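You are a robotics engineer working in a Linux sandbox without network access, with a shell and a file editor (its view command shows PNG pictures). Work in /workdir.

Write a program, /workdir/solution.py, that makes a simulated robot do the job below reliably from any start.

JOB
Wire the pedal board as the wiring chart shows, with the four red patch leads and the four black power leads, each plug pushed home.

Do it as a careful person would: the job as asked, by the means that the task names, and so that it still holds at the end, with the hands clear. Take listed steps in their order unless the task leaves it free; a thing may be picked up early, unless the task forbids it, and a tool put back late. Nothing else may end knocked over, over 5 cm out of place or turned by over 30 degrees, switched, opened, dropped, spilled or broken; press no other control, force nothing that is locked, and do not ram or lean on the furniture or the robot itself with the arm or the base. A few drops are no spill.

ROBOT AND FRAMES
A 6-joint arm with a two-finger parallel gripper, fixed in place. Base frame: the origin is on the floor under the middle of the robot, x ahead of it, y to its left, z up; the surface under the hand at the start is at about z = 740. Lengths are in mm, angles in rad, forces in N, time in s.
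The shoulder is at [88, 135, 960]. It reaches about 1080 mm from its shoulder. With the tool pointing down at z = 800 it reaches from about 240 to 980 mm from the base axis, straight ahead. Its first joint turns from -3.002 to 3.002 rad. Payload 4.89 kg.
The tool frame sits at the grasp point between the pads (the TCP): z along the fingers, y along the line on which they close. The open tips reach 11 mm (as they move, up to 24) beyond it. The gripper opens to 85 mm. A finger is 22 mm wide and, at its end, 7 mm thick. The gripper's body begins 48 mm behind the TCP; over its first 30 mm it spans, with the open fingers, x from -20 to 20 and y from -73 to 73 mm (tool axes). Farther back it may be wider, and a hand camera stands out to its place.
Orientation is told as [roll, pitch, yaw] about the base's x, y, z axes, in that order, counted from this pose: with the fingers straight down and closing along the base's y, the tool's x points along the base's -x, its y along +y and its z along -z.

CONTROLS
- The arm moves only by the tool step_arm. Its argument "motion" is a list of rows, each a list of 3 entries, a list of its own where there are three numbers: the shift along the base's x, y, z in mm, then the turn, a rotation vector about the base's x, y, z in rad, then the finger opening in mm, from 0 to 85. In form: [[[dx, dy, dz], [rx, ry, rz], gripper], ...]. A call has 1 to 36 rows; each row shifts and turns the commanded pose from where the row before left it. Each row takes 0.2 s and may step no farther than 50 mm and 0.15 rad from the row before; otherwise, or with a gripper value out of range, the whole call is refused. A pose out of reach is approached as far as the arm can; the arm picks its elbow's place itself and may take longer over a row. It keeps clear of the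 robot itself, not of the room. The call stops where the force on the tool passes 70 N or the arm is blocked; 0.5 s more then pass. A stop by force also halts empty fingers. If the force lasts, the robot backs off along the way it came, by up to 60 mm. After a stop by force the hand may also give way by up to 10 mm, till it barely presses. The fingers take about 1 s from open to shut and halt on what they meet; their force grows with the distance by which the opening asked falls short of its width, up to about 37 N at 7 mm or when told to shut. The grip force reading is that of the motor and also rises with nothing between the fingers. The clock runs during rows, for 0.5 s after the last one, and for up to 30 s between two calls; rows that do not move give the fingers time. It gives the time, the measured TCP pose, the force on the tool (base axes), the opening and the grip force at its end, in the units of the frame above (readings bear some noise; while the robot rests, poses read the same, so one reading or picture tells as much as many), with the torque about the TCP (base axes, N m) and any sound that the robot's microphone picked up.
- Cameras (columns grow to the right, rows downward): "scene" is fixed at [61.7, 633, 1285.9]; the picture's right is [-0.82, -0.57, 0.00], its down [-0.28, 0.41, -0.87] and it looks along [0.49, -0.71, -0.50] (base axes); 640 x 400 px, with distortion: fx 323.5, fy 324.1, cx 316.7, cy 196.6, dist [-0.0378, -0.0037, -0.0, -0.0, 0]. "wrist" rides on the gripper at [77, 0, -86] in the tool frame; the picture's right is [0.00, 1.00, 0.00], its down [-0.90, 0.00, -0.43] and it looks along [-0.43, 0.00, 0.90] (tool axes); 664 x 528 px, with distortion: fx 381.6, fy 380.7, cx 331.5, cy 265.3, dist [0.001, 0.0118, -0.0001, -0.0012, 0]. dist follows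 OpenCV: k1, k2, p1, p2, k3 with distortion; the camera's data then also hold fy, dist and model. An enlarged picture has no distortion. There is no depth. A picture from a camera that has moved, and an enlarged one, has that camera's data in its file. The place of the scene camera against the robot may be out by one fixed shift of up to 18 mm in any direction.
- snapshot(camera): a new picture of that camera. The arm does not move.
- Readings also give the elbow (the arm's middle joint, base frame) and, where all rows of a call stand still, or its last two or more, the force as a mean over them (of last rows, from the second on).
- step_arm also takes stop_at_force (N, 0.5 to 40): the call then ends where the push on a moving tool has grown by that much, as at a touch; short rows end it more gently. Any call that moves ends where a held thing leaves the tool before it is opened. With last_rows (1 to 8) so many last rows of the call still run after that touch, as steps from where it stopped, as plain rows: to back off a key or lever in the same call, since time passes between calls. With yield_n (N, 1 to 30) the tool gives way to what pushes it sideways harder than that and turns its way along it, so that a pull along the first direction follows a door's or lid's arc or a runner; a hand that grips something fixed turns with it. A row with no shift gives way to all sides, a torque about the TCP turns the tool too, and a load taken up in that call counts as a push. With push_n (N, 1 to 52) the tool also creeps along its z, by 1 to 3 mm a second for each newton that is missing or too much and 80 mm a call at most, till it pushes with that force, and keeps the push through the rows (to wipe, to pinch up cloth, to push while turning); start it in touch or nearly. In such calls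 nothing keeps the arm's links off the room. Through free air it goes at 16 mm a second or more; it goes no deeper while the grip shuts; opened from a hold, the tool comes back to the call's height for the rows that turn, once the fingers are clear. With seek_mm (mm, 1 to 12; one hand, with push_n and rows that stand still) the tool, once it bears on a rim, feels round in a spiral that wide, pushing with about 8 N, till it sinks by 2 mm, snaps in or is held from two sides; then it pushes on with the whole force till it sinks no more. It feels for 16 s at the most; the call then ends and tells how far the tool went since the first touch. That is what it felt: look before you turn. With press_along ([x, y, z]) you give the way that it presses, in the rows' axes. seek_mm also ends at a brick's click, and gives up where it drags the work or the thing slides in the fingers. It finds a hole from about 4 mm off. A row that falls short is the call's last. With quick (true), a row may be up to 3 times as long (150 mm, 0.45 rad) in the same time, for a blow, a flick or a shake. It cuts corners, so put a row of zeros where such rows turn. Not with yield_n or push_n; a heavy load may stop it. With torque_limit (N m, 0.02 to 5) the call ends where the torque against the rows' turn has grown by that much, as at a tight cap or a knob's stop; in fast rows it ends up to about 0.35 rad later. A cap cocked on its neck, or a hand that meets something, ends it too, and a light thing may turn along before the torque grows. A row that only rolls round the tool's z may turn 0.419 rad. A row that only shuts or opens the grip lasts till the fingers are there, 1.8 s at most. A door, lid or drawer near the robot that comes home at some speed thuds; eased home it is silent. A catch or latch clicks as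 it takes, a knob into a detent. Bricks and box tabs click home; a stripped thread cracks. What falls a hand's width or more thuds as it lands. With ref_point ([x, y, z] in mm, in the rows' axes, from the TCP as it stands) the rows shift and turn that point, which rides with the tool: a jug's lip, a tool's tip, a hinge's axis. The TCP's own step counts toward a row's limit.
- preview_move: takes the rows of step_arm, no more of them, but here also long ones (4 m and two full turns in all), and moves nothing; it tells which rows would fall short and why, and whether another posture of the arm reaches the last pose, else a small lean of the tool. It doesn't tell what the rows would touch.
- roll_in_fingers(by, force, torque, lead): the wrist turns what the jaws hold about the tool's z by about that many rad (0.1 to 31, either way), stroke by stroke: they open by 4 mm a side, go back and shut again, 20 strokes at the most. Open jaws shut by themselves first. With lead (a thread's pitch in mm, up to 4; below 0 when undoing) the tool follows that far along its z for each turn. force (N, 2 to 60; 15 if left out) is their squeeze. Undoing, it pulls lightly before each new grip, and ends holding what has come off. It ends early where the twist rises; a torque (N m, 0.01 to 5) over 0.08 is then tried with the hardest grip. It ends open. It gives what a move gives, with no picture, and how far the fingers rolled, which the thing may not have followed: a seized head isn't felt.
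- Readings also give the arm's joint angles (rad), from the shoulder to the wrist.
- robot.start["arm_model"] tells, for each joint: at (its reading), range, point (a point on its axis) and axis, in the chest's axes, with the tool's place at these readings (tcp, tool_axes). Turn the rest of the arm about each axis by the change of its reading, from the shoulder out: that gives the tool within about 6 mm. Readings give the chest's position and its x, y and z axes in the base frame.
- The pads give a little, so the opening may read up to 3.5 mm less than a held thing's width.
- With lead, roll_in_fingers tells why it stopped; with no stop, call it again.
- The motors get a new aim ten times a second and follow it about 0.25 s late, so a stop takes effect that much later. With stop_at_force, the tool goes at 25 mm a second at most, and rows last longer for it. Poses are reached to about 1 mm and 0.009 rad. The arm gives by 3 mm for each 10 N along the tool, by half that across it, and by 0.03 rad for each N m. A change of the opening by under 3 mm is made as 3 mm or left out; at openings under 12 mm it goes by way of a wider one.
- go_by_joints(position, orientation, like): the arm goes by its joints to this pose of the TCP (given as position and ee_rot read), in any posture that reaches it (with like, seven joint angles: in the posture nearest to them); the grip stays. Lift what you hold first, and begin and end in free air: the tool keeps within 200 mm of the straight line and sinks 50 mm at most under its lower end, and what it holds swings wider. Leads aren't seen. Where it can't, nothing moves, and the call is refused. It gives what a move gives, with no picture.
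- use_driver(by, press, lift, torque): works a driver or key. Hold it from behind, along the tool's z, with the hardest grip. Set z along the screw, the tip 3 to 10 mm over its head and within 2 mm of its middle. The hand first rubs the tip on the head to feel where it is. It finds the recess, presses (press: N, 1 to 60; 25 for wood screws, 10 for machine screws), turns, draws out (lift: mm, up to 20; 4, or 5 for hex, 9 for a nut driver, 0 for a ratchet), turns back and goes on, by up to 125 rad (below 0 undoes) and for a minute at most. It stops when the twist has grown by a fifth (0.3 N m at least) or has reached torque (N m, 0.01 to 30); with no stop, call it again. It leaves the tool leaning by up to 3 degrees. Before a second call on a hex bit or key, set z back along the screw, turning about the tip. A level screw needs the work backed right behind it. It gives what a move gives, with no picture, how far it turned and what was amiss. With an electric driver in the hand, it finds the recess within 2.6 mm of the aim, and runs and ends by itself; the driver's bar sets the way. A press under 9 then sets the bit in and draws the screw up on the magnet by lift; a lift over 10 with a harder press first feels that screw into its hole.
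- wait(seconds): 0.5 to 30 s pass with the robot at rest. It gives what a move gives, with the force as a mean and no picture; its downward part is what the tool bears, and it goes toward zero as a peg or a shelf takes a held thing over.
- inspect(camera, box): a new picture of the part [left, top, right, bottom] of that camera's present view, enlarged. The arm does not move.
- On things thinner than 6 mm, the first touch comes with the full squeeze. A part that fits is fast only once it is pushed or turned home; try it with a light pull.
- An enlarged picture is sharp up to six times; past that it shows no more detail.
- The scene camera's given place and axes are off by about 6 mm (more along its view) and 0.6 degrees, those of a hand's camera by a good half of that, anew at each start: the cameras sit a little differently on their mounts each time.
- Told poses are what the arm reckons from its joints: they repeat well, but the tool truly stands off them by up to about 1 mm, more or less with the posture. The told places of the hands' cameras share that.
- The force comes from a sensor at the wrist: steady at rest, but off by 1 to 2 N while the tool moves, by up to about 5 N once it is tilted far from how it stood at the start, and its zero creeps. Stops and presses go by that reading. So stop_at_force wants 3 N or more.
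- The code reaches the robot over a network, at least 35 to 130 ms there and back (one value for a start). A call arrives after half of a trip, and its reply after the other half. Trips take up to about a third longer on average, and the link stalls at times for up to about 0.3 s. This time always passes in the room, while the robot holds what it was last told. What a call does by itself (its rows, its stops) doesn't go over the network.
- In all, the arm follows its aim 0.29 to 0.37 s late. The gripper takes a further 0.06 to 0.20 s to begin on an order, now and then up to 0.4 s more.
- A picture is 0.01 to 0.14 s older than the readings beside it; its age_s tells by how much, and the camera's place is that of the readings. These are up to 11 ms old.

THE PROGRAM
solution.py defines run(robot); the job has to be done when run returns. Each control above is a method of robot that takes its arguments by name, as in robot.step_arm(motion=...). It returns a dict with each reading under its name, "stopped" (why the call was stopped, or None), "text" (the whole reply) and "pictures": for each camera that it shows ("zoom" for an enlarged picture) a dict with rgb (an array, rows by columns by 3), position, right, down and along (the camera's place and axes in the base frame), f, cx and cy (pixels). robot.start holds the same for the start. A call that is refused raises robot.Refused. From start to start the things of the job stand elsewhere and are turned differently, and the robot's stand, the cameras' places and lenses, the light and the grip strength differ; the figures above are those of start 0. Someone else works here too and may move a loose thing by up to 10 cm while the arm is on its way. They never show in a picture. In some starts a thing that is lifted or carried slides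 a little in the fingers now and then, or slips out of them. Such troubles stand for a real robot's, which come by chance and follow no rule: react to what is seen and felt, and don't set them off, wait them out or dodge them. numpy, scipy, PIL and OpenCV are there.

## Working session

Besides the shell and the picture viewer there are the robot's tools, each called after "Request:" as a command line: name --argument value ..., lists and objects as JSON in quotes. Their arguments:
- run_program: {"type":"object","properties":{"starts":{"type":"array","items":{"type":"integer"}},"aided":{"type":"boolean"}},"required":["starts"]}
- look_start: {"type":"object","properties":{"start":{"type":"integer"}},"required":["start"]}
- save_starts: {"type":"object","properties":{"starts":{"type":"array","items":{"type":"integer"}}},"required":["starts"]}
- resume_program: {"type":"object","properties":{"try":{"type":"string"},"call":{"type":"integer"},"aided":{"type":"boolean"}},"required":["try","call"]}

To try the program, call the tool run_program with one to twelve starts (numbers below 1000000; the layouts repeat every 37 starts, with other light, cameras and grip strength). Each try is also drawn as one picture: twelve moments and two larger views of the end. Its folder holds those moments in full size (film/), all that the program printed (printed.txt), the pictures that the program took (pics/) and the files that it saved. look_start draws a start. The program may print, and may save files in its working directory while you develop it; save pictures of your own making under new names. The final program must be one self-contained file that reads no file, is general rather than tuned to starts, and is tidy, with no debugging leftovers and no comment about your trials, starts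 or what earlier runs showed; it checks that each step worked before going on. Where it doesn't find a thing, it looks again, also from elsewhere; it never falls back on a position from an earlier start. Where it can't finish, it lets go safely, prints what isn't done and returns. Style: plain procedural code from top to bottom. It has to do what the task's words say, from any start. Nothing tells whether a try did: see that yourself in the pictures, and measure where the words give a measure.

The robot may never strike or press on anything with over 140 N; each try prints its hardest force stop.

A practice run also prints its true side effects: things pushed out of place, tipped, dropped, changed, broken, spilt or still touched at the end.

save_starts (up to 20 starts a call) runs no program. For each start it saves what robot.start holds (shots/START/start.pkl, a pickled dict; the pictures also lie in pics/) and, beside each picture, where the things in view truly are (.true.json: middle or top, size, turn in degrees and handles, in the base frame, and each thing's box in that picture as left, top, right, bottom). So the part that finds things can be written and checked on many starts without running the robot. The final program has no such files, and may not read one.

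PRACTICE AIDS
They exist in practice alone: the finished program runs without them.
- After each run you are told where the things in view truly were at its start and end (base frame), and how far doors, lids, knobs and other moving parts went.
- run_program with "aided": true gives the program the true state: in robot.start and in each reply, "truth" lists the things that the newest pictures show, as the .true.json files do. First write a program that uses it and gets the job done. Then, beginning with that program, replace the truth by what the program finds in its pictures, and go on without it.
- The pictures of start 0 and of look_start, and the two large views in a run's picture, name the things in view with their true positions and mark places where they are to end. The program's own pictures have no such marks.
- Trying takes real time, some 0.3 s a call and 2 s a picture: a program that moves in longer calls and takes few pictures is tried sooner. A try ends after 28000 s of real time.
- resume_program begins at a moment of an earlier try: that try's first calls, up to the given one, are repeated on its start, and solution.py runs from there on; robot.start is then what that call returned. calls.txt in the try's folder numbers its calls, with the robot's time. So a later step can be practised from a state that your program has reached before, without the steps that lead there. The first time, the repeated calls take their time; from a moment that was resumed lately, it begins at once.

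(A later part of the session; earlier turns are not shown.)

```bash
cd /workdir && cat src/c_camera.py src/d_board.py src/e_survey.py
```

```text
# ---------------------------------------------------------------- the hand camera

CAMERA_AT = np.array([-77.0, 0.0, 86.0])
CAMERA_AXES = np.array([[0, 0.902, 0.431], [1, 0, 0], [0, 0.431, -0.902]])


def snapshot():
    return state.robot.snapshot(camera="wrist")["pictures"]["wrist"]


def enlarged(box):
    return state.robot.inspect(camera="wrist", box=[int(edge) for edge in box])["pictures"]["zoom"]


def camera_pose(picture):
    """The camera's place and axes in the board's frame, corrected for how it sits on its mount."""
    axes = np.array([picture["right"], picture["down"], picture["along"]]).T
    place = picture["position"] + axes @ state.mount[:3]
    axes = axes @ Rotation.from_rotvec(state.mount[3:]).as_matrix()
    return (place - state.origin) @ state.axes, state.axes.T @ axes


def project(picture, points):
    """The pixels at which a picture shows points."""
    place, axes = camera_pose(picture)
    seen = (points - place) @ axes
    depth = np.maximum(seen[..., 2], 1.0)
    x, y = seen[..., 0] / depth, seen[..., 1] / depth
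    if "dist" in picture:
        k1, k2, p1, p2, k3 = picture["dist"]
        r2 = np.minimum(x * x + y * y, 1.6)
        gain = 1 + r2 * (k1 + r2 * (k2 + r2 * k3))
        x, y = (x * gain + 2 * p1 * x * y + p2 * (r2 + 2 * x * x),
                y * gain + 2 * p2 * x * y + p1 * (r2 + 2 * y * y))
    return np.stack([x * picture["f"] + picture["cx"],
                     y * picture.get("fy", picture["f"]) + picture["cy"]], -1)


def sample(image, pixels):
    """An image's values at a two-dimensional array of pixels; zero outside the image."""
    return cv2.remap(np.asarray(image, np.float32), pixels.astype(np.float32), None, cv2.INTER_LINEAR)


def flat_view(picture, xs, ys, height):
    """The picture laid flat on a level plane: rows along x, columns along y."""
    points = np.stack(np.meshgrid(xs, ys, [height], indexing="ij"), -1)[:, :, 0]
    return sample(picture["rgb"], project(picture, points))


def soft_step(value):
    return 0.5 + 0.5 * np.tanh(value)


# ---------------------------------------------------------------- finding the board

def set_frame(origin, yaw):
    state.origin, state.axes = np.array(origin, float), turn(yaw)


def spot_pedals(picture):
    """Set the board's frame roughly from its blue, orange and green pedals, if they are in view."""
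    cell = 4.0
    place = camera_pose(picture)[0]
    xs, ys = (np.arange(middle - 700, middle + 700, cell) for middle in place[:2])
    view = flat_view(picture, xs, ys, PEDAL_HEIGHT)
    hue, saturation, value = cv2.split(cv2.cvtColor(view / 255, cv2.COLOR_RGB2HSV))
    found = []
    for low, high, least in ((200, 245, 0.45), (14, 40, 0.68), (95, 170, 0.35)):
        mask = (hue > low) & (hue < high) & (saturation > least) & (value > 0.12)
        mask = ndimage.binary_opening(ndimage.binary_fill_holes(mask), iterations=2)
        _, _, sizes, middles = cv2.connectedComponentsWithStats(mask.astype(np.uint8))
        found.append([middle[::-1] * cell + [xs[0], ys[0]] for size, middle in zip(sizes, middles)
                      if 3000 < size[cv2.CC_STAT_AREA] * cell ** 2 < 14000])
    for blue, orange, green in itertools.product(*found):
        left = (blue - green) / np.linalg.norm(blue - green)
        if max(np.linalg.norm(blue - orange - 232 * left), np.linalg.norm(orange - green - 104 * left)) < 22:
            ahead = np.array([left[1], -left[0]])
            origin = (blue + orange) / 2 - 45 * ahead
            set_frame([*origin, BENCH_Z], np.arctan2(ahead[1], ahead[0]))
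            return True
    return False


def socket_place(name):
    return np.array([0.0, SOCKETS[name][1], SOCKET_HEIGHT])


def see_socket(picture, name, reach):
    """Where an empty socket shows on the board's front, within reach of its expected place, or None."""
    cell = 0.25
    steps = np.arange(-reach - 10, reach + 10.01, cell)
    points = socket_place(name) + np.stack(np.meshgrid([0], steps, steps, indexing="ij"), -1)[0]
    face = sample(picture["rgb"].max(2), project(picture, points))
    radius = np.hypot(*np.meshgrid(*[np.arange(-10, 10.01, cell)] * 2))
    if SOCKETS[name][0] == "red":
        pattern, mask = soft_step((radius - 3.5) / 0.4), radius < 6.5
    else:
        pattern = soft_step((radius - 7.5) / 0.4) + 0.6 * np.exp(-((radius - 3.3) / 0.5) ** 2)
        mask = radius < 9.5
    match = cv2.matchTemplate(face, pattern.astype(np.float32), cv2.TM_CCOEFF_NORMED,
                              mask=mask.astype(np.float32))
    match = np.where(np.abs(match) <= 1, match, 0)
    i, j = np.unravel_index(match.argmax(), match.shape)
    if match[i, j] < 0.87 or min(i, j) == 0 or max(i, j) == len(match) - 1:
        return None
    fine = [0.5 * (a - c) / (a - 2 * b + c) for a, b, c in (match[i - 1:i + 2, j], match[i, j - 1:j + 2])]
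    return socket_place(name) + [0, (i + fine[0]) * cell - reach, (j + fine[1]) * cell - reach]


def fit_board(pictures, reach):
    """Fit the board's frame and the camera's mount to the sockets seen; tells whether they agree."""
    sightings = []
    for picture in pictures:
        seen = {name: see_socket(picture, name, reach) for name in SOCKETS}
        names = [name for name in SOCKETS if seen[name] is not None]
        if len(names) >= 3:
            sightings.append((picture, np.array([socket_place(name) for name in names]),
                              project(picture, np.array([seen[name] for name in names]))))
    if len(sightings) < 0.7 * len(pictures):
        return False

    def misfit(values):
        set_frame(values[:3], values[3])
        state.mount = values[4:].copy()
        errors = [(project(picture, points) - pixels).ravel() for picture, points, pixels in sightings]
        return np.concatenate(errors + [values[4:7] / 30, values[7:] * 20])

    guess = np.r_[state.origin, np.arctan2(state.axes[1, 0], state.axes[0, 0]), state.mount]
    best = least_squares(misfit, guess, loss="soft_l1", f_scale=0.4, x_scale="jac").x
    return np.median(np.abs(misfit(best)[:-6])) < 0.6


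def measure_board():
    """Look at the sockets from several sides; tells whether board and camera are now known exactly."""
    views = [(0, 0, -0.35, 0), (200, 0, -0.35, 0), (30, 0.5, -0.35, 0), (0, 0, -0.35, -0.4),
             (0, 0, -0.7, 0), (0, 0, -0.35, 0.4), (-30, -0.5, -0.35, 0), (-170, 0, -0.35, 0), (0, 0, 0, 0)]
    pictures = []
    for along, yaw, pitch, roll in views:
        go([-60, along, 115 if pitch else 85], turn(yaw, pitch, roll), 85)
        pictures.append(snapshot())
        if len(pictures) == 1 and not fit_board(pictures, 14):
            return False
    return fit_board(pictures, 8) and fit_board(pictures, 3)


def find_board():
    """Look over the benches from above, one stretch after another, till the board is found."""
    for height, reach in ((370, 700), (440, 560)):
        for bearing in (-0.7, -0.35, 0.0, 0.35, 0.7, -1.0):
            set_frame([0, 0, BENCH_Z], 0)
            state.mount = np.zeros(6)
            here, attitude = hand_pose()
            there = [reach * np.cos(bearing), reach * np.sin(bearing), height]
            move(([*here[:2], height], attitude, 45), (there, turn(0, -0.15), 45), opening=85)
            if spot_pedals(snapshot()) and measure_board():
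                return
    raise Trouble("the pedal board wasn't found")


# ---------------------------------------------------------------- seeing the leads from above

MAP_X = np.arange(-400.0, 60.0)
MAP_Y = np.arange(-520.0, 600.0)
TRACE_STEPS = 30


def new_plug(kind, place, yaw, pitch=0.0, socket=None):
    return SimpleNamespace(kind=kind, place=np.array(place, float), yaw=yaw, pitch=pitch, socket=socket)


def along_plug(plug, distance):
    """Points on a plug's axis, so far ahead of its body's front face."""
    return plug.place + np.multiply.outer(distance, heading(plug.yaw, plug.pitch))


def colour_maps(rgb, blur):
    """How surely each pixel is red, and how surely grey (black or metal), beside the brown bench."""
    level = np.log(cv2.GaussianBlur(np.float32(rgb / state.bench_colour), (0, 0), blur) + 0.02)
    return {"red": soft_step((level[..., 0] - level[..., 1] - 0.5) / 0.2),
            "grey": soft_step((level[..., 2] - level[..., 0] - 0.22) / 0.11),
            "level": level[..., 0]}


def bench_maps(pictures):
    """Maps of the bench at 1 mm a cell, from pictures that were taken at one place."""
    views = [flat_view(picture, MAP_X, MAP_Y, 5.0) for picture in pictures]
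    seen = [ndimage.binary_erosion(view.max(2) > 0, iterations=3) for view in views]
    before_board = np.outer((MAP_X > -240) & (MAP_X < -30), (MAP_Y > -300) & (MAP_Y < 330))
    whole, covered = views[0], seen[0]
    for view, part in zip(views[1:], seen[1:]):
        both = covered & part
        whole = np.where(covered[..., None], whole, view * whole[both].mean() / view[both].mean())
        covered = covered | part
    state.bench_colour = np.median(whole[covered & before_board], axis=0)
    whole[~covered] = state.bench_colour
    maps = colour_maps(whole, 0.7)
    level = maps["level"]
    disc = cv2.getStructuringElement(cv2.MORPH_ELLIPSE, (9, 9))
    dark_line = soft_step((cv2.morphologyEx(level, cv2.MORPH_BLACKHAT, disc) - 0.45) / 0.2)
    dark_line *= 1 - cv2.dilate(maps["red"], disc)
    maps["black"] = maps["grey"] * soft_step((-0.1 - level) / 0.12)
    maps["metal"] = soft_step((level + 0.25 * maps["grey"] - 0.1) / 0.15) * (1 - maps["red"])
    # A plug's body goes on under a cable of the other colour that lies across it.
    dark = soft_step((0.1 - level) / 0.15)
    maps["red body"] = np.maximum(maps["red"], dark * cv2.morphologyEx(maps["red"], cv2.MORPH_CLOSE, disc))
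    maps["red body"] = np.maximum(maps["red body"], 0.7 * cv2.dilate(maps["black"], None) * cv2.dilate(maps["red"], disc))
    maps["black body"] = np.maximum(maps["black"], 0.7 * cv2.dilate(maps["red"], None) * cv2.dilate(maps["black"], disc))
    maps["black cable"] = np.maximum(np.maximum(maps["black"], dark_line), 0.55 * cv2.dilate(maps["red"], None))
    maps["red cable"] = np.maximum(maps["red"], 0.4 * maps["black"])
    for kind in SHAPES:
        maps[kind + " cable"][~covered] = 0.5
        maps[kind + " cable"] = cv2.GaussianBlur(maps[kind + " cable"], (0, 0), 0.8)
    maps["eye"] = camera_pose(pictures[0])[0]
    maps["rgb"] = whole  #DBG
    maps["edge"] = bench_edge((level > 0.5) & (maps["grey"] < 0.3) & (maps["red"] < 0.3))
    return maps


def bench_edge(wood):
    """The bench's front edge as x for each y of the map, from where its pale wooden lip begins."""
    wood = ndimage.binary_opening(wood, np.ones((3, 15))) & (MAP_X < -150)[:, None]
    columns = np.flatnonzero(wood.any(0) & (np.abs(MAP_Y) < 300))
    if len(columns) < 100:
        return np.full(len(MAP_Y), MAP_X[0])
    lip = MAP_X[-1] - wood[::-1, columns].argmax(0)
    half = len(columns) // 2
    slope = np.median((lip[-half:] - lip[:half]) / (columns[-half:] - columns[:half]))
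    return np.median(lip - slope * MAP_Y[columns]) + slope * MAP_Y - 10


def read_map(maps, name, x, y, z=5.0):
    """A map's values where it shows the points of two-dimensional arrays x, y, z."""
    eye = maps["eye"]
    stretch = (eye[2] - 5.0) / (eye[2] - z)
    return sample(maps[name], np.stack([eye[1] + (y - eye[1]) * stretch - MAP_Y[0],
                                        eye[0] + (x - eye[0]) * stretch - MAP_X[0]], -1))


# What a lying plug looks like: map, weight, places along its axis, places across it.
LOOKS = {
    "red": [("red body", 0.6, range(-28, 0, 4), (-5, -2, 2, 5)), ("red", -0.4, range(-28, 0, 4), (-9, 9)),
            ("red", -0.2, (-33, 3), (-5, 0, 5)), ("black", 0.15, (-37, -35, -33), (-1, 1)),
            ("metal", 0.13, range(5, 29, 4), (-1, 1)), ("grey", 0.12, range(5, 29, 4), (-1, 1))],
    "black": [("black body", 0.65, range(-24, -1, 3), (-4.2, -2.5, 2.5, 4.2)),
              ("black", -0.4, range(-24, -1, 3), (-8, 8)), ("black", -0.15, (-32, 3), (-5.5, 5.5)),
              ("black", 0.15, range(-42, -26, 3), (0,)), ("metal", 0.2, (3, 5, 7), (-1, 0, 1)),
              ("black", -0.1, (12, 15, 18), (0,))],
}


def plug_likeness(maps, kind, poses):
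    """How well the maps fit a lying plug at each pose (x, y of the body's middle, and yaw)."""
    x, y, yaw = poses.T[:, :, None]
    total = 0.0
    for name, weight, alongs, acrosses in LOOKS[kind]:
        along, across = (grid.ravel() for grid in np.meshgrid(alongs, acrosses))
        along = along + SHAPES[kind].body / 2
        total = total + weight * read_map(maps, name, x + along * np.cos(yaw) - across * np.sin(yaw),
                                          y + along * np.sin(yaw) + across * np.cos(yaw),
                                          SHAPES[kind].radius).mean(1)
    return total


def find_loose_plugs(maps, kind, seated):
    """The plugs of one kind that lie on the bench, the clearest first."""
    shape, eye = SHAPES[kind], maps["eye"]
    bulk = cv2.GaussianBlur(maps[kind + " body"], (0, 0), 3.0)
    likely = (bulk > 0.6) & (cv2.blur(maps[kind], (31, 31)) < 0.8) & (bulk > cv2.dilate(bulk, None) - 0.04)
    likely[np.ix_(MAP_X > -6, (MAP_Y > -305) & (MAP_Y < 400))] = False
    likely &= MAP_X[:, None] > maps["edge"]
    spots = np.unique(np.argwhere(likely) // 3, axis=0) * 3 + [MAP_X[0] + 1, MAP_Y[0] + 1]
    for plug in seated:
        body = along_plug(plug, np.linspace(-shape.body - 4, 0, 8))
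        body = eye[:2] + (body - eye)[:, :2] * (eye[2] - 5) / (eye[2] - SOCKET_HEIGHT)
        spots = spots[np.linalg.norm(spots[:, None] - body, axis=2).min(1) > shape.radius]
    yaws = np.linspace(-np.pi, np.pi, 36, endpoint=False)
    rough = []
    for spot in spots:
        poses = np.column_stack([np.tile(spot, (len(yaws), 1)), yaws])
        likeness = plug_likeness(maps, kind, poses)
        rough.append((likeness.max(), poses[likeness.argmax()]))
    nearby = np.array(list(itertools.product(np.linspace(-2.1, 2.1, 7), np.linspace(-2.1, 2.1, 7),
                                             np.linspace(-0.16, 0.16, 9))))
    plugs = []
    for likeness, pose in sorted(rough, key=lambda entry: -entry[0]):
        bodies = [along_plug(plug, np.linspace(-shape.body - 4, 4, 12))[:, :2] for plug in plugs]
        if likeness < 0.4 or any(np.linalg.norm(body - pose[:2], axis=1).min() < 8 for body in bodies):
            continue
        likeness = plug_likeness(maps, kind, pose + nearby)
        x, y, yaw = pose + nearby[np.argsort(-likeness)[:6]].mean(0)
        plugs.append(new_plug(kind, [x, y, shape.radius] + heading(yaw) * shape.body / 2, wrapped(yaw)))
        plugs[-1].likeness = likeness.max()
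    return sorted((plug for plug in plugs if plug.likeness > 0.5), key=lambda plug: -plug.likeness)


def cable_height(plug, distance):
    """About how high a cable runs, so far along it from its plug."""
    low = SHAPES[plug.kind].cable_radius
    return low + (plug.place[2] - low) * np.cos(np.minimum(distance / 125.0, 1) * np.pi / 2) ** 2


def trace_half(maps, plug):
    """The likeliest ways of a cable from a plug to its middle: points, last headings and costs."""
    shape = SHAPES[plug.kind]
    step = shape.cable / 2 / TRACE_STEPS
    bends = np.array([-0.5, -0.32, -0.18, -0.07, 0, 0.07, 0.18, 0.32, 0.5])
    ways = along_plug(plug, -shape.body - shape.sleeve)[None, None, :2]
    yaws, costs = np.array([plug.yaw + np.pi]), np.zeros(1)
    for count in range(1, TRACE_STEPS + 1):
        parent = np.repeat(np.arange(len(ways)), len(bends))
        bend = np.tile(bends, len(ways))
        yaws = yaws[parent] + bend
        stride = step * heading(yaws)[:, :2]
        ends = ways[parent, -1] + stride
        probes = np.stack([ends, ends - stride / 2], 1)
        shown = read_map(maps, plug.kind + " cable", probes[..., 0], probes[..., 1],
                         cable_height(plug, count * step)).mean(1)
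        costs = costs[parent] + 2.0 * (1 - shown) ** 2 + 3.0 * bend ** 2
        order = np.argsort(costs)
        cells = np.round(np.column_stack([ends / 1.5, yaws / 0.15]))[order] @ [1e6, 1e3, 1]
        keep = order[np.sort(np.unique(cells, return_index=True)[1])[:350]]
        ways = np.concatenate([ways[parent[keep]], ends[keep, None]], 1)
        yaws, costs = yaws[keep], costs[keep]
    heights = cable_height(plug, step * np.arange(TRACE_STEPS + 1))
    return np.dstack([ways, np.tile(heights, (len(ways), 1))]), yaws, costs


def join_halves(one, other):
    """The cheapest cable made of two traced halves: its cost and its points."""
    gap = other[0][None, :, -1, :2] - one[0][:, None, -1, :2]
    forward = heading(one[1])[:, None, :2]
    lengthwise = (gap * forward).sum(2)
    sideways = gap[..., 1] * forward[..., 0] - gap[..., 0] * forward[..., 1]
    costs = (one[2][:, None] + other[2] + 3.0 * wrapped(one[1][:, None] - other[1] + np.pi) ** 2
             + np.minimum((lengthwise / 9) ** 2 + (sideways / 4) ** 2, 40))
    i, j = np.unravel_index(costs.argmin(), costs.shape)
    return costs[i, j], np.concatenate([one[0][i], other[0][j][-2::-1]])


def strangeness(one, other):
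    """How far two plugs are from where the two ends of any one lead were last known to be."""
    gaps = [sum(min(np.linalg.norm(new.place - old.place), 40) for new, old in zip((one, other), ends))
            for lead in state.leads if lead.kind == one.kind for ends in (lead.plugs, lead.plugs[::-1])]
    return min(gaps, default=0.0)


def find_leads(maps, kind):
    """The four leads of one kind, each with its two plugs and its cable; fewer where plugs don't show."""
    seated = [new_plug(kind, socket_place(name), 0.0, socket=name)
              for name in sorted(state.filled) if SOCKETS[name][0] == kind]
    plugs = (seated + find_loose_plugs(maps, kind, seated))[:11]
    halves = [trace_half(maps, plug) for plug in plugs]
    doubts = [-10 if plug.socket else 30 * max(0.8 - plug.likeness, 0) for plug in plugs]
    options = {}
    for i, j in itertools.combinations(range(len(plugs)), 2):
        misfit, cable = join_halves(halves[i], halves[j])
        if misfit < 38:
            cost = misfit + doubts[i] + doubts[j] + 0.15 * strangeness(plugs[i], plugs[j])
            options[i, j] = SimpleNamespace(kind=kind, plugs=[plugs[i], plugs[j]], cable=cable, cost=cost)
            options[i, j].misfit = misfit  #DBG
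    choices = [pairs for count in range(5) for pairs in itertools.combinations(options, count)
               if len(set(sum(pairs, ()))) == 2 * count]
    return [options[pair] for pair in min(choices, key=lambda pairs: sum(options[p].cost - 45 for p in pairs))]


def survey():
    """Look down on the bench and work out how the leads lie."""
    attitude = turn(0, 0.2)
    go(np.array([-170, 40, 510]) - attitude @ CAMERA_AT, attitude, 85)
    maps = bench_maps([enlarged([0, 5, 400, 321]), enlarged([264, 5, 664, 321])])
    leads = find_leads(maps, "red") + find_leads(maps, "black")
    dbg_survey(maps, leads)  #DBG
    state.leads, state.edge = leads, maps["edge"]
```

```bash
cd /workdir && cat src/f_close.py src/g_room.py src/h_plan.py
```

```text
# ---------------------------------------------------------------- seeing one plug from near by

def outline(kind, sides=True):
    """Points of a plug's outline: place along the axis, radius, angle round it, and the end faced."""
    shape = SHAPES[kind]
    back = -shape.body - shape.sleeve
    runs = [(3, shape.pin - 2, shape.pin_radius, shape.pin_radius, 6),
            (-shape.body - 2, back + 1, shape.sleeve_radii[0] - 0.35, shape.sleeve_radii[1] + 0.2, 5)]
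    if sides:
        runs.append((-shape.body + 1, -1, shape.radius, shape.radius, 14))
    points = [(along, radius, angle, 0) for first, last, wide, narrow, count in runs for angle in (0, np.pi)
              for along, radius in np.linspace((first, wide), (last, narrow), count)]
    rims = [(0, shape.radius, 1, 16), (shape.pin - 0.6, shape.pin_radius - 0.2, 1, 8),
            (-shape.body, shape.radius - 0.3, -1, 16), (back, shape.sleeve_radii[1], -1, 4)]
    points += [(along, radius, angle, end) for along, radius, end, count in rims
               for angle in np.linspace(0.35, np.pi - 0.35, count)]
    return np.array(points).T


def outline_pixels(picture, points, poses, margin):
    """For poses (x, y, z, yaw, pitch) of a plug, pixels just inside and just outside of its outline."""
    along, radius, angle, end = points[:, None, :, None]
    axis = heading(poses[:, 3], poses[:, 4])[:, None]
    middle = poses[:, None, :3] + along * axis
    sight = middle - camera_pose(picture)[0]
    sight /= np.linalg.norm(sight, axis=2, keepdims=True)
    across = np.cross(axis, sight)
    across /= np.linalg.norm(across, axis=2, keepdims=True)
    facing = np.sign((sight * axis).sum(2, keepdims=True)) * np.cross(axis, across)
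    rim = middle + radius * (np.cos(angle) * across + end * np.sin(angle) * facing)
    outward = margin * (np.cos(angle) * across + end * np.sin(angle) * np.cross(sight, across))
    return project(picture, rim - outward), project(picture, rim + outward)


def search(score, guess, spread):
    """Climb to the best of score(poses, margin) by ever narrower random tries."""
    chance = np.random.default_rng(0)
    tries = guess + chance.normal(size=(900, len(guess))) * spread
    for margin in np.geomspace(1.8, 0.5, 12):
        best = tries[np.argsort(-score(tries, margin))[:30]]
        tries = best.mean(0) + chance.normal(size=(250, 30)) @ (best - best.mean(0)) * 1.25 / np.sqrt(30)
    return best.mean(0), score(best.mean(0)[None], 0.7)[0]


def fit_lying_plug(plug, pictures):
    """A plug's exact pose by its outline against the bench, and how well that fits (up to 1)."""
    shape, points = SHAPES[plug.kind], outline(plug.kind)
    points[1, points[0] > 0] *= 0.62    # the pin's flanks mirror the bench, so it looks thinner
    on_red = (points[1] > 6) & (plug.kind == "red")
    maps = [colour_maps(picture["rgb"], 1.3) for picture in pictures]
    layers = [np.dstack([colours["red"], colours["grey"]]) for colours in maps]

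    def score(poses, margin):
        poses = poses + np.pad(heading(poses[:, 3], poses[:, 4]) * shape.body / 2, ((0, 0), (0, 2)))
        total = 0.0
        for picture, layer in zip(pictures, layers):
            inner, outer = outline_pixels(picture, points, poses, margin)
            contrast = sample(layer, inner) - sample(layer, outer)
            contrast = np.maximum(np.where(on_red, contrast[..., 0], contrast[..., 1]), -0.1)
            total = total + (1 - (1 - contrast) ** 2).mean(1)
        return total / len(pictures)

    guess = np.r_[along_plug(plug, -shape.body / 2), plug.yaw, plug.pitch]
    pose, fit = search(score, guess, [2.0, 2.0, 2.0, 0.06, 0.06])
    return new_plug(plug.kind, pose[:3] + heading(*pose[3:]) * shape.body / 2, *pose[3:], plug.socket), fit


def picture_of(point, width):
    """An enlarged picture, so many pixels of the whole view wide, round a point."""
    place, attitude = hand_pose()
    seen = ((point - place) @ attitude - CAMERA_AT) @ CAMERA_AXES
    lens = state.robot.start["pictures"]["wrist"]
    size = np.array(lens["rgb"].shape[1::-1])
    half = size * width / size[0] / 2
    middle = np.clip(seen[:2] / seen[2] * lens["f"] + [lens["cx"], lens["cy"]], half, size - half)
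    return enlarged([*(middle - half), *(middle + half)])


def look_closely(plug):
    """Look at a plug from both sides above it; gives its exact pose, or None if it isn't there."""
    middle = along_plug(plug, -8.0)
    yaw = np.clip(wrapped(2 * plug.yaw) / 2, -0.4, 0.4)
    pictures, roll = [], 0.42
    for _ in range(2):
        for tilt in np.arange(0, 0.6, 0.04):
            attitude = turn(yaw, 0, roll - tilt) @ turn(0, -0.15 - 0.7 * tilt)
            place = middle + attitude @ [0, 0, 120]
            place[0] = min(place[0], -55)
            if in_reach(place, attitude):
                break
        go(place, attitude, 20)
        pictures.append(picture_of(middle, 210))
        roll = min(-0.42, roll - tilt - 0.65)
    found, fit = fit_lying_plug(plug, pictures)
    dbg("close", plug, found, fit)  #DBG
    return found if fit > 0.38 else None


# ---------------------------------------------------------------- room for the fingers

# Corners of the gripper's body and of the camera, in the hand's axes from the TCP.
HAND_CORNERS = np.array([(x, y * side, z) for side in (-1, 1) for x, y, z in (
    (11, 20, -24), (-11, 20, -24), (14, 36, 20), (-14, 36, 20), (20, 64, 50), (-20, 64, 50),
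    (20, 64, 85), (-20, 64, 85), (37, 15, 90), (-100, 25, 70), (-55, 25, 70))])


def plug_balls(plug):
    """A plug as a row of balls: x, y, z and radius."""
    shape = SHAPES[plug.kind]
    along = np.arange(-shape.body - shape.sleeve + 2, shape.pin - 1, 3.0)
    on_body = (along < -3) & (along > 3 - shape.body)
    return np.column_stack([along_plug(plug, along), np.where(on_body, shape.radius, 3.5)])


def lead_balls(lead, without=None, skip=8):
    """A lead as balls, leaving out one of its plugs with so many points of the cable behind it."""
    first, last = (skip * (plug is without) for plug in lead.plugs)
    cable = lead.cable[first:len(lead.cable) - last]
    return np.concatenate([np.insert(cable, 3, SHAPES[lead.kind].cable_radius, axis=1)]
                          + [plug_balls(plug) for plug in lead.plugs if plug is not without])


def other_balls(plug, skip=8):
    return np.concatenate([lead_balls(lead, plug, skip) for lead in state.leads])


def lead_of(plug):
    return next(lead for lead in state.leads if any(plug is end for end in lead.plugs))


def other_end(plug):
    return next(end for end in lead_of(plug).plugs if end is not plug)


def new_grasp(point, yaw, radius, lean, floor):
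    """Fingers astride a point of a lead, their tips so high over the bench; far out they lean toward the arm."""
    inward = (ARM.foot - state.origin - state.axes @ point)[:2] @ (state.axes @ turn(yaw))[:2, :2] * [1, 0.3]
    inward /= np.linalg.norm(inward)
    for tilt in np.arange(0, 0.6, 0.04):
        attitude = turn(yaw, 0, -tilt * inward[1]) @ turn(0, lean + tilt * inward[0])
        height = floor + np.abs(attitude[2]) @ [FINGER_HALF_WIDTH, radius + FINGER_PLAY + 7, FINGER_REACH]
        place = point + attitude[:, 2] * (height - point[2]) / attitude[2, 2]
        if in_reach(place, attitude) and in_reach(place + 55 * UP, attitude):
            break
    return SimpleNamespace(point=point, radius=radius, floor=floor, place=place, attitude=attitude, tilt=tilt,
                           entry=np.zeros(3))


def firm_grasp(plug, shift=0.0):
    """The deep grasp of a plug's body with which it can be pushed home."""
    shape = SHAPES[plug.kind]
    point = along_plug(plug, shift - shape.hold)
    return new_grasp(point, plug.yaw, shape.radius, shape.lean - plug.pitch, max(point[2] - 8.0, 0.7))


def crowding(grasp, balls):
    """How deep the balls reach into the room that a grasp needs; below zero, how far they keep off."""
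    ahead, aside, _ = np.abs((balls[:, :3] - grasp.point) @ grasp.attitude).T
    top = balls[:, 2] + balls[:, 3]
    thickness = np.interp(top - grasp.floor, [10, 18], [7, 13])
    depth = balls[:, 3] + np.minimum(FINGER_HALF_WIDTH - ahead, grasp.radius + FINGER_PLAY + thickness - aside)
    lies_across = (aside < grasp.radius) & (top > grasp.point[2] - grasp.radius + 1.5)
    return depth[lies_across | (top > grasp.floor)].max(initial=-30.0)


def meets_board(place, attitude):
    """Whether the hand would touch the pedals or the amp in a pose."""
    x, y, z = (place + HAND_CORNERS @ attitude.T).T
    return bool(np.any((x > -4) & (y > -310) & (y < 400) & (z < np.where(y > 245, 140, 78))))


def best_firm_grasp(plug, balls):
    """The firm grasp with most room, and how crowded it is. The fingers may come down
    farther along the plug and sweep cables off it on their way to the grasp."""
    grasps = {shift: firm_grasp(plug, shift) for shift in range(-28, 30, 2)}
    crowded = {shift: np.inf if meets_board(grasp.place, grasp.attitude) else crowding(grasp, balls)
               for shift, grasp in grasps.items()}
    options = []
    for shift, entry in itertools.product(range(-8, 3, 2), grasps):
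        depth = max(crowded[entry], crowding(grasps[shift], balls[balls[:, 3] > 3]))
        if crowded[shift] < np.inf and abs(plug.yaw) < 1.6:
            options.append((max(depth, -3) + 0.3 * abs(shift) + 0.2 * abs(entry - shift), depth, shift, entry))
    _, depth, shift, entry = min(options, default=(0, np.inf, 0, 0))
    grasps[shift].entry = (entry - shift) * heading(plug.yaw)
    return grasps[shift], depth


def best_light_grasp(plug):
    """The grasp with most room by which a hemmed-in plug can be moved: on its pin, body or cable."""
    shape, lead = SHAPES[plug.kind], lead_of(plug)
    cable = lead.cable if plug is lead.plugs[0] else lead.cable[::-1]
    balls, yaw = other_balls(plug), wrapped(2 * plug.yaw) / 2
    stations = [(along, shape.radius) for along in np.arange(-shape.body - 5, 6, 3.0)]
    stations += [(along, shape.pin_radius) for along in np.arange(14, shape.pin, 4.0)]
    options = []
    for (along, radius), floor in itertools.product(stations, (0.8, 3.8, 5.3)):
        point = along_plug(plug, along)
        if floor < point[2] - 1.2:
            grasp = new_grasp(point, yaw, radius, 0.0, max(floor, point[2] - 7.0))
            options.append((crowding(grasp, balls), 0.4 * floor + 0.06 * abs(along + shape.hold), grasp))
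    for index in range(1, 22):
        dx, dy, _ = cable[index - 1] - cable[index + 1]
        grasp = new_grasp(cable[index], wrapped(2 * np.arctan2(dy, dx)) / 2, shape.cable_radius, 0.0, 0.0)
        options.append((crowding(grasp, other_balls(plug, index + 8)) + 2, 4 + 0.2 * index, grasp))
    costs = [max(crowded, -2) + 6 * (crowded > 0.5) + awkward + 99 * meets_board(grasp.place, grasp.attitude)
             + state.chance.uniform(0, 1.5 * state.setbacks) for crowded, awkward, grasp in options]
    return options[np.argmin(costs)][2]


def overlap(plug, balls):
    """For each ball of a plug, how deep other balls reach into it as seen from above."""
    own = plug_balls(plug)
    return (own[:, 3:] + balls[:, 3] - np.linalg.norm(own[:, None, :2] - balls[:, :2], axis=2)).max(1)


def free_spot(plug, pull=None):
    """A clear place near by to lay a plug down; with pull, one that lies about that way."""
    shape, balls, partner = SHAPES[plug.kind], other_balls(plug), other_end(plug)
    middle = along_plug(plug, -shape.hold)
    balls = balls[np.argsort(np.linalg.norm(balls[:, :2] - middle[:2], axis=1))[:250]]
    eased = plug.yaw - np.clip(plug.yaw, -1.6, 1.6)
    yaws = [plug.yaw] if pull is not None else [eased - 0.35, eased, eased + 0.35]
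    options = []
    for dx, dy, yaw in itertools.product(range(-100, 61, 10), range(-72, 73, 6), yaws):
        spot = new_plug(plug.kind, [middle[0] + dx, middle[1] + dy, shape.radius] + shape.hold * heading(yaw), yaw)
        x, y, _ = spot.place
        cost = (max(crowding(firm_grasp(spot), balls), -7 - state.setbacks) + 0.04 * np.hypot(dx, dy)
                + 2 * abs(yaw - plug.yaw) + max(x + shape.pin + 15, 0) + max(abs(y - 40) - 320, 0)
                + max(np.interp(y, MAP_Y, state.edge) + 90 - x, 0)
                + 0.2 * max(np.linalg.norm(spot.place - partner.place) - 170, 0))
        if pull is not None:
            cost += max(30 - pull[:2] @ [dx, dy], 0) + 0.15 * abs(pull[:2] @ [dy, -dx])
        options.append((cost, spot))
    options.sort(key=lambda option: option[0])
    return min(options[:150], key=lambda option: option[0] + max(overlap(option[1], balls).max(), -2))[1]


# ---------------------------------------------------------------- choosing what to do next

def wired_lead(link):
    """About how a lead will lie once it joins two sockets."""
    kind = SOCKETS[link[0]][0]
    shape = SHAPES[kind]
    plugs = [new_plug(kind, socket_place(name), 0.0, socket=name) for name in link]
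    start, end = (along_plug(plug, -shape.body - shape.sleeve) for plug in plugs)
    share = np.linspace(0, 1, 4 * TRACE_STEPS + 1)
    depth = np.sqrt(shape.cable ** 2 - 1.35 * (end[1] - start[1]) ** 2) / 2 - 8
    x = start[0] - depth * 4 * share * (1 - share)
    y = start[1] + (end[1] - start[1]) * share ** 2 * (3 - 2 * share)
    z = cable_height(plugs[0], start[0] - x)
    return SimpleNamespace(kind=kind, plugs=plugs, cable=np.column_stack([x, y, z]))


def trailing_plug(plug, name, side):
    """About where a plug comes to lie once the other end of its lead is in a socket: it swings outward."""
    gap = max((plug.place[1] - SOCKETS[name][1]) * side + 10, 25)
    x = max(plug.place[0], -30 - 0.004 * gap ** 2)
    return new_plug(plug.kind, [x, SOCKETS[name][1] + gap * side, plug.place[2]], side * min(gap / 160, 1.25))


def hindrance(plug, balls):
    """How much trouble things would give in picking a plug up: most of all those that hang over it."""
    grasp = firm_grasp(plug)
    return (np.interp(crowding(grasp, balls), [-9, 1, 12], [0, 2, 3])
            + np.interp(crowding(grasp, balls[balls[:, 2] > 28]), [-6, 4], [0, 6]))


def plan_next_lead(leads, links):
    """The plug and socket to begin with, for the order that buries fewest waiting plugs under wired leads."""
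    wired = [lead_balls(wired_lead(link)) for link in links]
    fixed = [lead_balls(lead) for lead in state.leads if any(plug.socket for plug in lead.plugs)]
    steps = []
    for (i, lead), (j, link) in itertools.product(enumerate(leads), enumerate(links)):
        if lead.kind != SOCKETS[link[0]][0]:
            continue
        ends = sorted(lead.plugs, key=lambda end: end.place[1])
        for plug, name, side in zip(ends, sorted(link, key=lambda name: SOCKETS[name][1]), (1, -1)):
            trailing = trailing_plug(other_end(plug), name, side)
            way = abs(plug.place[1] - SOCKETS[name][1])
            own = (way / 110) ** 2 + 5 * firm_grasp(plug).tilt + 3 * failures_at(plug)
            own += hindrance(plug, lead_balls(lead, plug)) + abs(trailing.place[1] - other_end(plug).place[1]) / 25
            own += sum(hindrance(plug, balls) + hindrance(trailing, balls) for balls in fixed)
            by_leads = [0 if other is lead else hindrance(plug, lead_balls(other))
                        + hindrance(trailing, lead_balls(other)) for other in leads]
            by_links = [hindrance(plug, balls) + hindrance(trailing, balls) for balls in wired]
            steps.append((i, j, plug, name, own, by_leads, by_links))
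    plans = {(frozenset(), frozenset()): (0.0, None)}
    while True:
        longer = {}
        for (moved, made), (cost, first) in plans.items():
            for i, j, plug, name, own, by_leads, by_links in steps:
                if i not in moved and j not in made:
                    total = (cost + own + sum(by_leads) - sum(by_leads[k] for k in moved)
                             + sum(by_links[k] for k in made))
                    key = moved | {i}, made | {j}
                    if key not in longer or total < longer[key][0]:
                        longer[key] = total, first or (plug, name)
        if not longer:
            return min(plans.values(), key=lambda plan: plan[0])[1]
        plans = longer


def failures_at(plug):
    """How often it has gone wrong with a plug at this place."""
    return sum(np.linalg.norm(plug.place[:2] - place[:2]) < 10 for place in state.failures)


def choose_job():
    """The loose plug to put in next and its socket, or None; a begun lead is finished first."""
    jobs = [(plug, MATES[partner.socket]) for lead in state.leads for plug, partner in (lead.plugs, lead.plugs[::-1])
            if partner.socket and not plug.socket and MATES[partner.socket] not in state.filled]
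    if all(failures_at(plug) > 1 for plug, _ in jobs):
        leads = [lead for lead in state.leads if not any(plug.socket for plug in lead.plugs)]
        jobs.append(plan_next_lead(leads, [link for link in CHART if state.filled.isdisjoint(link)]))
    return min(filter(None, jobs), key=lambda job: failures_at(job[0]), default=None)
```

```bash
cd /workdir && cat src/i_hand.py src/z_run.py src/zz_dbg.py summ.py; cat dev2.py mont.py
```

```text
# ---------------------------------------------------------------- handling a plug

def shift_hand(shift, pace, **options):
    """Move the hand's aim by a shift without turning it; tells whether it arrived."""
    place, attitude = (state.aim[0] - state.origin) @ state.axes, state.axes.T @ state.aim[1]
    return move((place + shift, attitude, pace), **options)


def let_go(radius):
    """Open the fingers a little and draw them up out of the leads."""
    set_fingers(max(2 * radius, state.reply["width"]) + 2 * FINGER_PLAY)
    place, attitude = hand_pose()
    rise = max(105 - place[2], 15)
    move((place + 14 * attitude[:, 2], attitude, 7), (place + rise * attitude[:, 2], attitude, 25), rest=0)


def grip(grasp):
    """Come down astride a lead and shut the fingers; tells whether they hold just what was meant."""
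    attitude, entry = grasp.attitude, grasp.place + grasp.entry
    opening = max(2 * (grasp.radius + FINGER_PLAY), 13)
    move((entry + 70 * attitude[:, 2], attitude, 45), opening=opening, rest=0)
    move((entry + 8 * attitude[:, 2], attitude, 5), (entry, attitude, 2), stop_at_force=4)
    short = hand_pose()[0][2] - grasp.place[2]
    dbg("down", grasp.tilt, grasp.entry, hand_pose()[0] - entry, felt_force(), state.reply["stopped"] is not None)  #DBG
    down = short < max(0.5 * (grasp.point[2] - grasp.floor), 1.2)
    if down and grasp.entry.any():
        lift = (short + 0.5) * bool(state.reply["stopped"]) * UP
        down = move((entry + lift, attitude, 2), (grasp.place + lift, attitude, 3), stop_at_force=4)
    if down:
        set_fingers(0)
        dbg("grip", state.reply["width"], state.reply["grip_force"], felt_force())  #DBG
        if abs(state.reply["width"] - 2 * grasp.radius) < 1.3:
            return True
    let_go(grasp.radius)
    return False


def in_hand(plug):
    """A gripped plug's place and axes in the hand's frame; the fingers have centred it."""
    place, attitude = hand_pose()
    axis = heading(plug.yaw, plug.pitch) @ attitude
    return ((plug.place - place) @ attitude * [1, 0, 1],
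            turn(0 if axis[0] > 0 else np.pi, -np.arcsin(axis[2])))


def hand_for(held, place, yaw=0.0):
    """The hand's place and attitude that put a held plug level at a place; far out it rolls toward the arm."""
    for roll in np.arange(0, -0.5, -0.03):
        attitude = turn(yaw, 0, roll) @ held[1].T
        if in_reach(place - attitude @ held[0] + [5, 0, 0], attitude):
            break
    return place - attitude @ held[0], attitude


def carry(plug, held, place, yaw=0.0):
    """Draw a gripped plug out from under what lies over it and bring it to a place; tells whether it got there."""
    shape, balls = SHAPES[plug.kind], other_balls(plug)
    start, attitude = hand_pose()
    axis = heading(plug.yaw)
    ahead, aside, _ = ((balls[:, :3] - plug.place) @ turn(plug.yaw)).T
    over = (np.abs(aside) < shape.radius + balls[:, 3]) & (ahead > (start - plug.place) @ axis) & (ahead < shape.pin + 8)
    back = max((shape.pin + 5 + balls[:, 3] - ahead)[over].max(initial=0), along_plug(plug, shape.pin)[0] + 9)
    clear = start - back * axis + UP
    end, facing = hand_for(held, place, yaw)
    width = state.reply["width"]
    arrived = move((clear, attitude, 5), ([*clear[:2], max(end[2], clear[2])], attitude, 10), (end, facing, 15),
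                   stop_at_force=4.5)
    dbg("carried", back, arrived, state.reply["width"], felt_force(), state.reply["stopped"])  #DBG
    return arrived and state.reply["width"] > width - 1.5


def lay_down(plug, held, spot):
    """Set a held plug down on a spot of the bench and let it go."""
    place, attitude = hand_for(held, spot.place, spot.yaw)
    move(([*place[:2], max(hand_pose()[0][2], place[2])], attitude, 15), (place + 0.7 * UP, attitude, 5),
         stop_at_force=4)
    let_go(SHAPES[plug.kind].radius)


def move_aside(plug):
    """Take a hemmed-in plug wherever it can be got at, and lay it down in the clear."""
    shape, grasp = SHAPES[plug.kind], best_light_grasp(plug)
    by_cable = grasp.radius == shape.cable_radius
    pull = grasp.point - along_plug(plug, -shape.hold)
    spot = free_spot(plug, pull / np.linalg.norm(pull) if by_cable else None)
    dbg("aside", plug, grasp.point, grasp.radius, grasp.floor, spot)  #DBG
    if not grip(grasp):
        return
    if by_cable:
        shift_hand([*(spot.place - plug.place)[:2], 4], 10, stop_at_force=4)
    else:
        balls, held = other_balls(plug), in_hand(plug)
        way = np.linspace(plug_balls(plug), plug_balls(spot), 12).reshape(-1, 1, 4)
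        near = np.linalg.norm(way[..., :2] - balls[:, :2], axis=2).min(0) < 22
        height = min(balls[near, 2:].sum(1).max(initial=0) + shape.radius + 3, CARRY_HEIGHT)
        if carry(plug, held, np.r_[spot.place[:2], height], spot.yaw):
            return lay_down(plug, held, spot)
    let_go(grasp.radius)


def push_home(held, name):
    """Push a held plug that hangs before its socket into it; tells whether its pin went in."""
    shape = SHAPES[SOCKETS[name][0]]
    home, attitude = hand_for(held, socket_place(name))
    state.heard = ""
    move((home - [shape.pin + 4, 0, 0], attitude, 8), stop_at_force=5)
    dbg("before", hand_pose()[0] - home, felt_force(), state.reply["stopped"] is not None)  #DBG
    if not move((home - [shape.pin - 4, 0, 0], attitude, 1.5), stop_at_force=5):
        dbg("rim", hand_pose()[0] - home, felt_force())  #DBG
        if hand_pose()[0][0] < home[0] - shape.pin + 3:
            move(rest=3, push_n=16, seek_mm=5, press_along=state.axes[:, 0].tolist())
            state.aim = measured_pose()
            dbg("seek", hand_pose()[0] - home, felt_force(), state.heard, state.reply["stopped"])  #DBG
            if hand_pose()[0][0] < home[0] - shape.pin + 4:
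                return False
            home[1:] = hand_pose()[0][1:]
    for force in (19, 19, 21, 24, 27):
        if "snap" in state.heard and felt_force()[0] < -7:
            break
        move((home + [force / 2.7, 0, 0], attitude, 2), rest=3, stop_at_force=force)
        dbg("push", name, hand_pose()[0] - home, felt_force(), state.reply["torque"], state.heard, state.reply["stopped"] is not None)  #DBG
    return hand_pose()[0][0] > home[0] - 0.5 * shape.pin


def plug_in(plug, name):
    """Put a loose plug into a socket, or failing that make it easier to get at; tells whether it is in."""
    shape, found = SHAPES[plug.kind], look_closely(plug)
    if found is None:
        return False
    plug.place, plug.yaw, plug.pitch = found.place, wrapped(found.yaw), found.pitch
    grasp, crowded = best_firm_grasp(plug, other_balls(plug))
    dbg("crowded", crowded)  #DBG
    if crowded > min(1 + state.setbacks, 5) or failures_at(plug) % 2:
        move_aside(plug)
        return False
    if not grip(grasp):
        return False
    held = in_hand(plug)
    enlarged([245, 280, 425, 423]); dbg("held0", plug.kind, hand_pose(), held)  #DBG
    if not carry(plug, held, np.array([-shape.pin - 6, SOCKETS[name][1], CARRY_HEIGHT])):
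        let_go(shape.radius)
        return False
    enlarged([245, 280, 425, 423]); dbg("held1", plug.kind, hand_pose(), held)  #DBG
    if not push_home(held, name):
        move((*hand_for(held, socket_place(name) - [shape.pin + 10, 0, 0]), 5))
        plug.place, plug.yaw, plug.pitch = np.array([-shape.pin - 10, SOCKETS[name][1], CARRY_HEIGHT]), 0.0, 0.0
        move((*hand_for(held, plug.place), 10))
        lay_down(plug, held, free_spot(plug))
        return False
    state.filled.add(name)
    move((*hand_pose(), 5))
    let_go(shape.radius)
    return True


# ---------------------------------------------------------------- the job

def wire_board():
    for _ in range(34):
        survey()
        job = choose_job()
        if job is None or state.setbacks > 7:
            break
        plug, name = job
        dbg("JOB", plug, name)  #DBG
        place = plug.place
        if plug_in(plug, name):
            state.setbacks = 0
        else:
            state.setbacks += 1
            state.failures.append(place)


def run(robot):
    state.robot, state.reply, state.heard, state.opening = robot, robot.start, "", 85.0
    state.filled, state.leads, state.failures, state.setbacks = set(), [], [], 0
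    state.chance = np.random.default_rng(0)
    state.aim = measured_pose()
    find_board()
    dbg_cal()  #DBG
    wire_board()
    dbg_end()  #DBG


DBG = dict(log=[], pics=0, surveys=0, text=[])
def _fmt(a):
    if isinstance(a, SimpleNamespace) and hasattr(a, 'yaw'): return '<%s %s y%.2f p%.2f %s>' % (a.kind, np.round(a.place, 1), a.yaw, a.pitch, a.socket or '')
    if isinstance(a, np.ndarray): return np.array2string(a, precision=2, suppress_small=True) if a.size < 9 else '..'
    if isinstance(a, (float, np.floating)): return '%.2f' % a
    if isinstance(a, (tuple, list)): return '(' + ' '.join(map(_fmt, a)) + ')'
    if isinstance(a, SimpleNamespace): return '.'
    return str(a)
def dbg(*a):
    import copy
    DBG['log'].append((DBG['pics'],) + copy.deepcopy(a))
    with open('log.txt', 'a') as f: f.write('%5.0f p%d ' % (state.reply['time'], DBG['pics']) + ' '.join(map(_fmt, a)) + '\n')
def dbg_cal():
    import pickle
    pickle.dump((state.origin, state.axes, state.mount), open('cal.pkl', 'wb')); dbg('cal', state.origin, state.mount)
def dbg_survey(maps, leads):
    import pickle
    dbg('SURVEY', DBG['surveys'], len(leads), [round(l.misfit) for l in leads], SimpleNamespace(leads=leads, old=state.leads, filled=state.filled, colour=state.bench_colour, edge=maps['edge']))
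    cv2.imwrite('s%02d.jpg' % DBG['surveys'], draw_survey(maps, leads)[..., ::-1]); DBG['surveys'] += 1
    pickle.dump(DBG['log'], open('log.pkl', 'wb'))
def dbg_end():
    import pickle
    dbg('END', len(state.filled))
    pickle.dump(DBG['log'], open('log.pkl', 'wb'))
_enlarged = enlarged
def enlarged(box):
    DBG['pics'] += 1
    return _enlarged(box)
def draw_survey(maps,leads,sc=1.0):
    im=np.clip(maps['rgb']*(100/state.bench_colour[0]),0,255).astype(np.uint8)[::-1,::-1].copy()
    if sc!=1: im=cv2.resize(im,None,fx=sc,fy=sc,interpolation=cv2.INTER_CUBIC)
    eye=maps['eye']
    def px(P):
        P=np.atleast_2d(P);q=eye[:2]+(P[:,:2]-eye[:2])*((eye[2]-5)/(eye[2]-P[:,2]))[:,None]
        return np.round(np.column_stack([MAP_Y[-1]-q[:,1],MAP_X[-1]-q[:,0]])*sc*16).astype(np.int32)
    cols=[(0,255,255),(255,255,0),(0,255,0),(255,0,255)]
    for k,l in enumerate(leads):
        c=cols[k%4]
        for q in px(l.cable): cv2.circle(im,tuple(q),10,c,-1,cv2.LINE_AA,4)
        q=px(l.cable[len(l.cable)//2])[0]//16
        cv2.putText(im,'%.0f'%getattr(l,'misfit',0),(q[0]-5,q[1]+15),0,.4,c)
        for p in l.plugs:
            sh=SHAPES[p.kind];q=px(along_plug(p,np.array([-sh.body,0])))
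            cv2.line(im,tuple(q[0]),tuple(q[1]),c,1,cv2.LINE_AA,4)
            if hasattr(p,'likeness'):cv2.putText(im,'%.0f'%(100*p.likeness),(q[1][0]//16+6,q[1][1]//16),0,.35,(255,255,255))
    return im[int(30*sc):int(-30*sc),int(90*sc):int(-110*sc)]
import sys,glob,pickle,numpy as np,os
from types import SimpleNamespace
# one line per run: for each job  survey#:socket + flags
for d in sorted(sum([glob.glob('runs/%s*'%a) for a in sys.argv[1:]],[]),key=lambda d:(d[:8],int(d.split('start')[1]))):
    if not os.path.exists(d+'/log.pkl'): print(d,'no log');continue
    log=pickle.load(open(d+'/log.pkl','rb'));o='';n=0
    for e in log:
        k=e[1]
        if k=='SURVEY':
            n=e[2]
            if e[3]!=8:o+=' [%d:%dleads]'%(n,e[3])
        elif k=='JOB': a,b=e[3].split();o+=' %d:%s%s'%(n,a[:2].title(),b[0])
        elif k=='close' and e[4]<.45:o+='/fit%.2f'%e[4]
        elif k=='aside':o+='/ASIDE'+('c' if e[4]<2.6 else '')
        elif k=='down':
            if np.any(e[3]):o+='/sw'
            if e[4][2]>2.2:o+='/blk%.0f'%e[4][2]
        elif k=='grip' and not(11<e[2]<12 or 13.3<e[2]<14.3):o+='/w%.1f'%e[2]
        elif k=='carried' and (not e[3] or e[4]<2):o+='/CARRY%s'%('drop' if e[4]<9 else 'stop')
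        elif k=='rim':o+='/rim'
        elif k=='seek':o+='/seek'+('' if 'snap' in e[4] else '%.0f'%e[2][0])
        elif k=='push':o+='+' if 'snap' in e[6] else '-'
        elif k=='END':o+=' END%d'%e[2]
        elif k=='NOTE':o+='/'+str(e[2])
    p=open(d+'/printed.txt').read().strip()[-200:]
    print(d[5:],o,('| '+p) if p else '')
import glob,pickle,sys,os,time
from dev import load,Image,json
exec(''.join(open(f).read() for f in sorted(glob.glob('/workdir/src/[a-y]_*.py'))))
np.set_printoptions(precision=2,suppress=True,linewidth=160)
def setcal(d):
    state.origin,state.axes,state.mount=pickle.load(open(d+'/cal.pkl','rb'))
def tile(ims,cols,out):
    h=max(i.shape[0] for i in ims);w=max(i.shape[1] for i in ims)
    M=np.zeros((h*((len(ims)+cols-1)//cols),w*cols,3),np.uint8)
    for k,i in enumerate(ims):
        if i.ndim==2:i=np.dstack([i]*3)
        M[h*(k//cols):h*(k//cols)+i.shape[0],w*(k%cols):w*(k%cols)+i.shape[1]]=np.clip(i,0,255)
    Image.fromarray(M).save(out)
def draw_survey(maps,leads,sc=1.0):
    im=np.clip(maps['rgb']*(100/state.bench_colour[0]),0,255).astype(np.uint8)[::-1,::-1].copy()
    if sc!=1: im=cv2.resize(im,None,fx=sc,fy=sc,interpolation=cv2.INTER_CUBIC)
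    eye=maps['eye']
    def px(P):
        P=np.atleast_2d(P);q=eye[:2]+(P[:,:2]-eye[:2])*((eye[2]-5)/(eye[2]-P[:,2]))[:,None]
        return np.round(np.column_stack([MAP_Y[-1]-q[:,1],MAP_X[-1]-q[:,0]])*sc*16).astype(np.int32)
    cols=[(0,255,255),(255,255,0),(0,255,0),(255,0,255)]
    for k,l in enumerate(leads):
        c=cols[k%4]
        for q in px(l.cable): cv2.circle(im,tuple(q),10,c,-1,cv2.LINE_AA,4)
        q=px(l.cable[len(l.cable)//2])[0]//16
        cv2.putText(im,'%.0f'%getattr(l,'misfit',0),(q[0]-5,q[1]+15),0,.4,c)
        for p in l.plugs:
            sh=SHAPES[p.kind];q=px(along_plug(p,np.array([-sh.body,0])))
            cv2.line(im,tuple(q[0]),tuple(q[1]),c,1,cv2.LINE_AA,4)
            if hasattr(p,'likeness'):cv2.putText(im,'%.0f'%(100*p.likeness),(q[1][0]//16+6,q[1][1]//16),0,.35,(255,255,255))
    return im[int(30*sc):int(-30*sc),int(90*sc):int(-110*sc)]
def runlog(d):
    setcal(d)
    log=pickle.load(open(d+'/log.pkl','rb'))
    zs=sorted(glob.glob(d+'/pics/*_zoom.png'),key=lambda f:int(os.path.basename(f).split('_')[0]))
    return log,zs
def draw_outline(pic,plug,sides=True,col=(0,255,0),im=None,gain=1.6):
    if im is None: im=np.clip(pic['rgb']*gain,0,255).astype(np.uint8)
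    a,b=outline_pixels(pic,outline(plug.kind,sides),np.r_[plug.place,plug.yaw,plug.pitch][None],0)
    for q in a[0]: cv2.circle(im,tuple(np.round(q*16).astype(int)),16,col,-1,cv2.LINE_AA,4)
    return im
import sys
from PIL import Image, ImageDraw
# usage: mont.py out cols scale rot files...
out,cols,sc,rot=sys.argv[1],int(sys.argv[2]),float(sys.argv[3]),int(sys.argv[4])
fs=sys.argv[5:]
ims=[]
for f in fs:
    im=Image.open(f).convert('RGB')
    if rot: im=im.rotate(180)
    im=im.resize((int(im.width*sc),int(im.height*sc)),Image.LANCZOS)
    ImageDraw.Draw(im).text((3,3),'/'.join(f.split('/')[-3:]).replace('pics/',''),fill=(0,255,255))
    ims.append(im)
w=max(i.width for i in ims);h=max(i.height for i in ims)
M=Image.new('RGB',(w*cols,h*((len(ims)+cols-1)//cols)))
for k,i in enumerate(ims): M.paste(i,(w*(k%cols),h*(k//cols)))
M.save(out)
```

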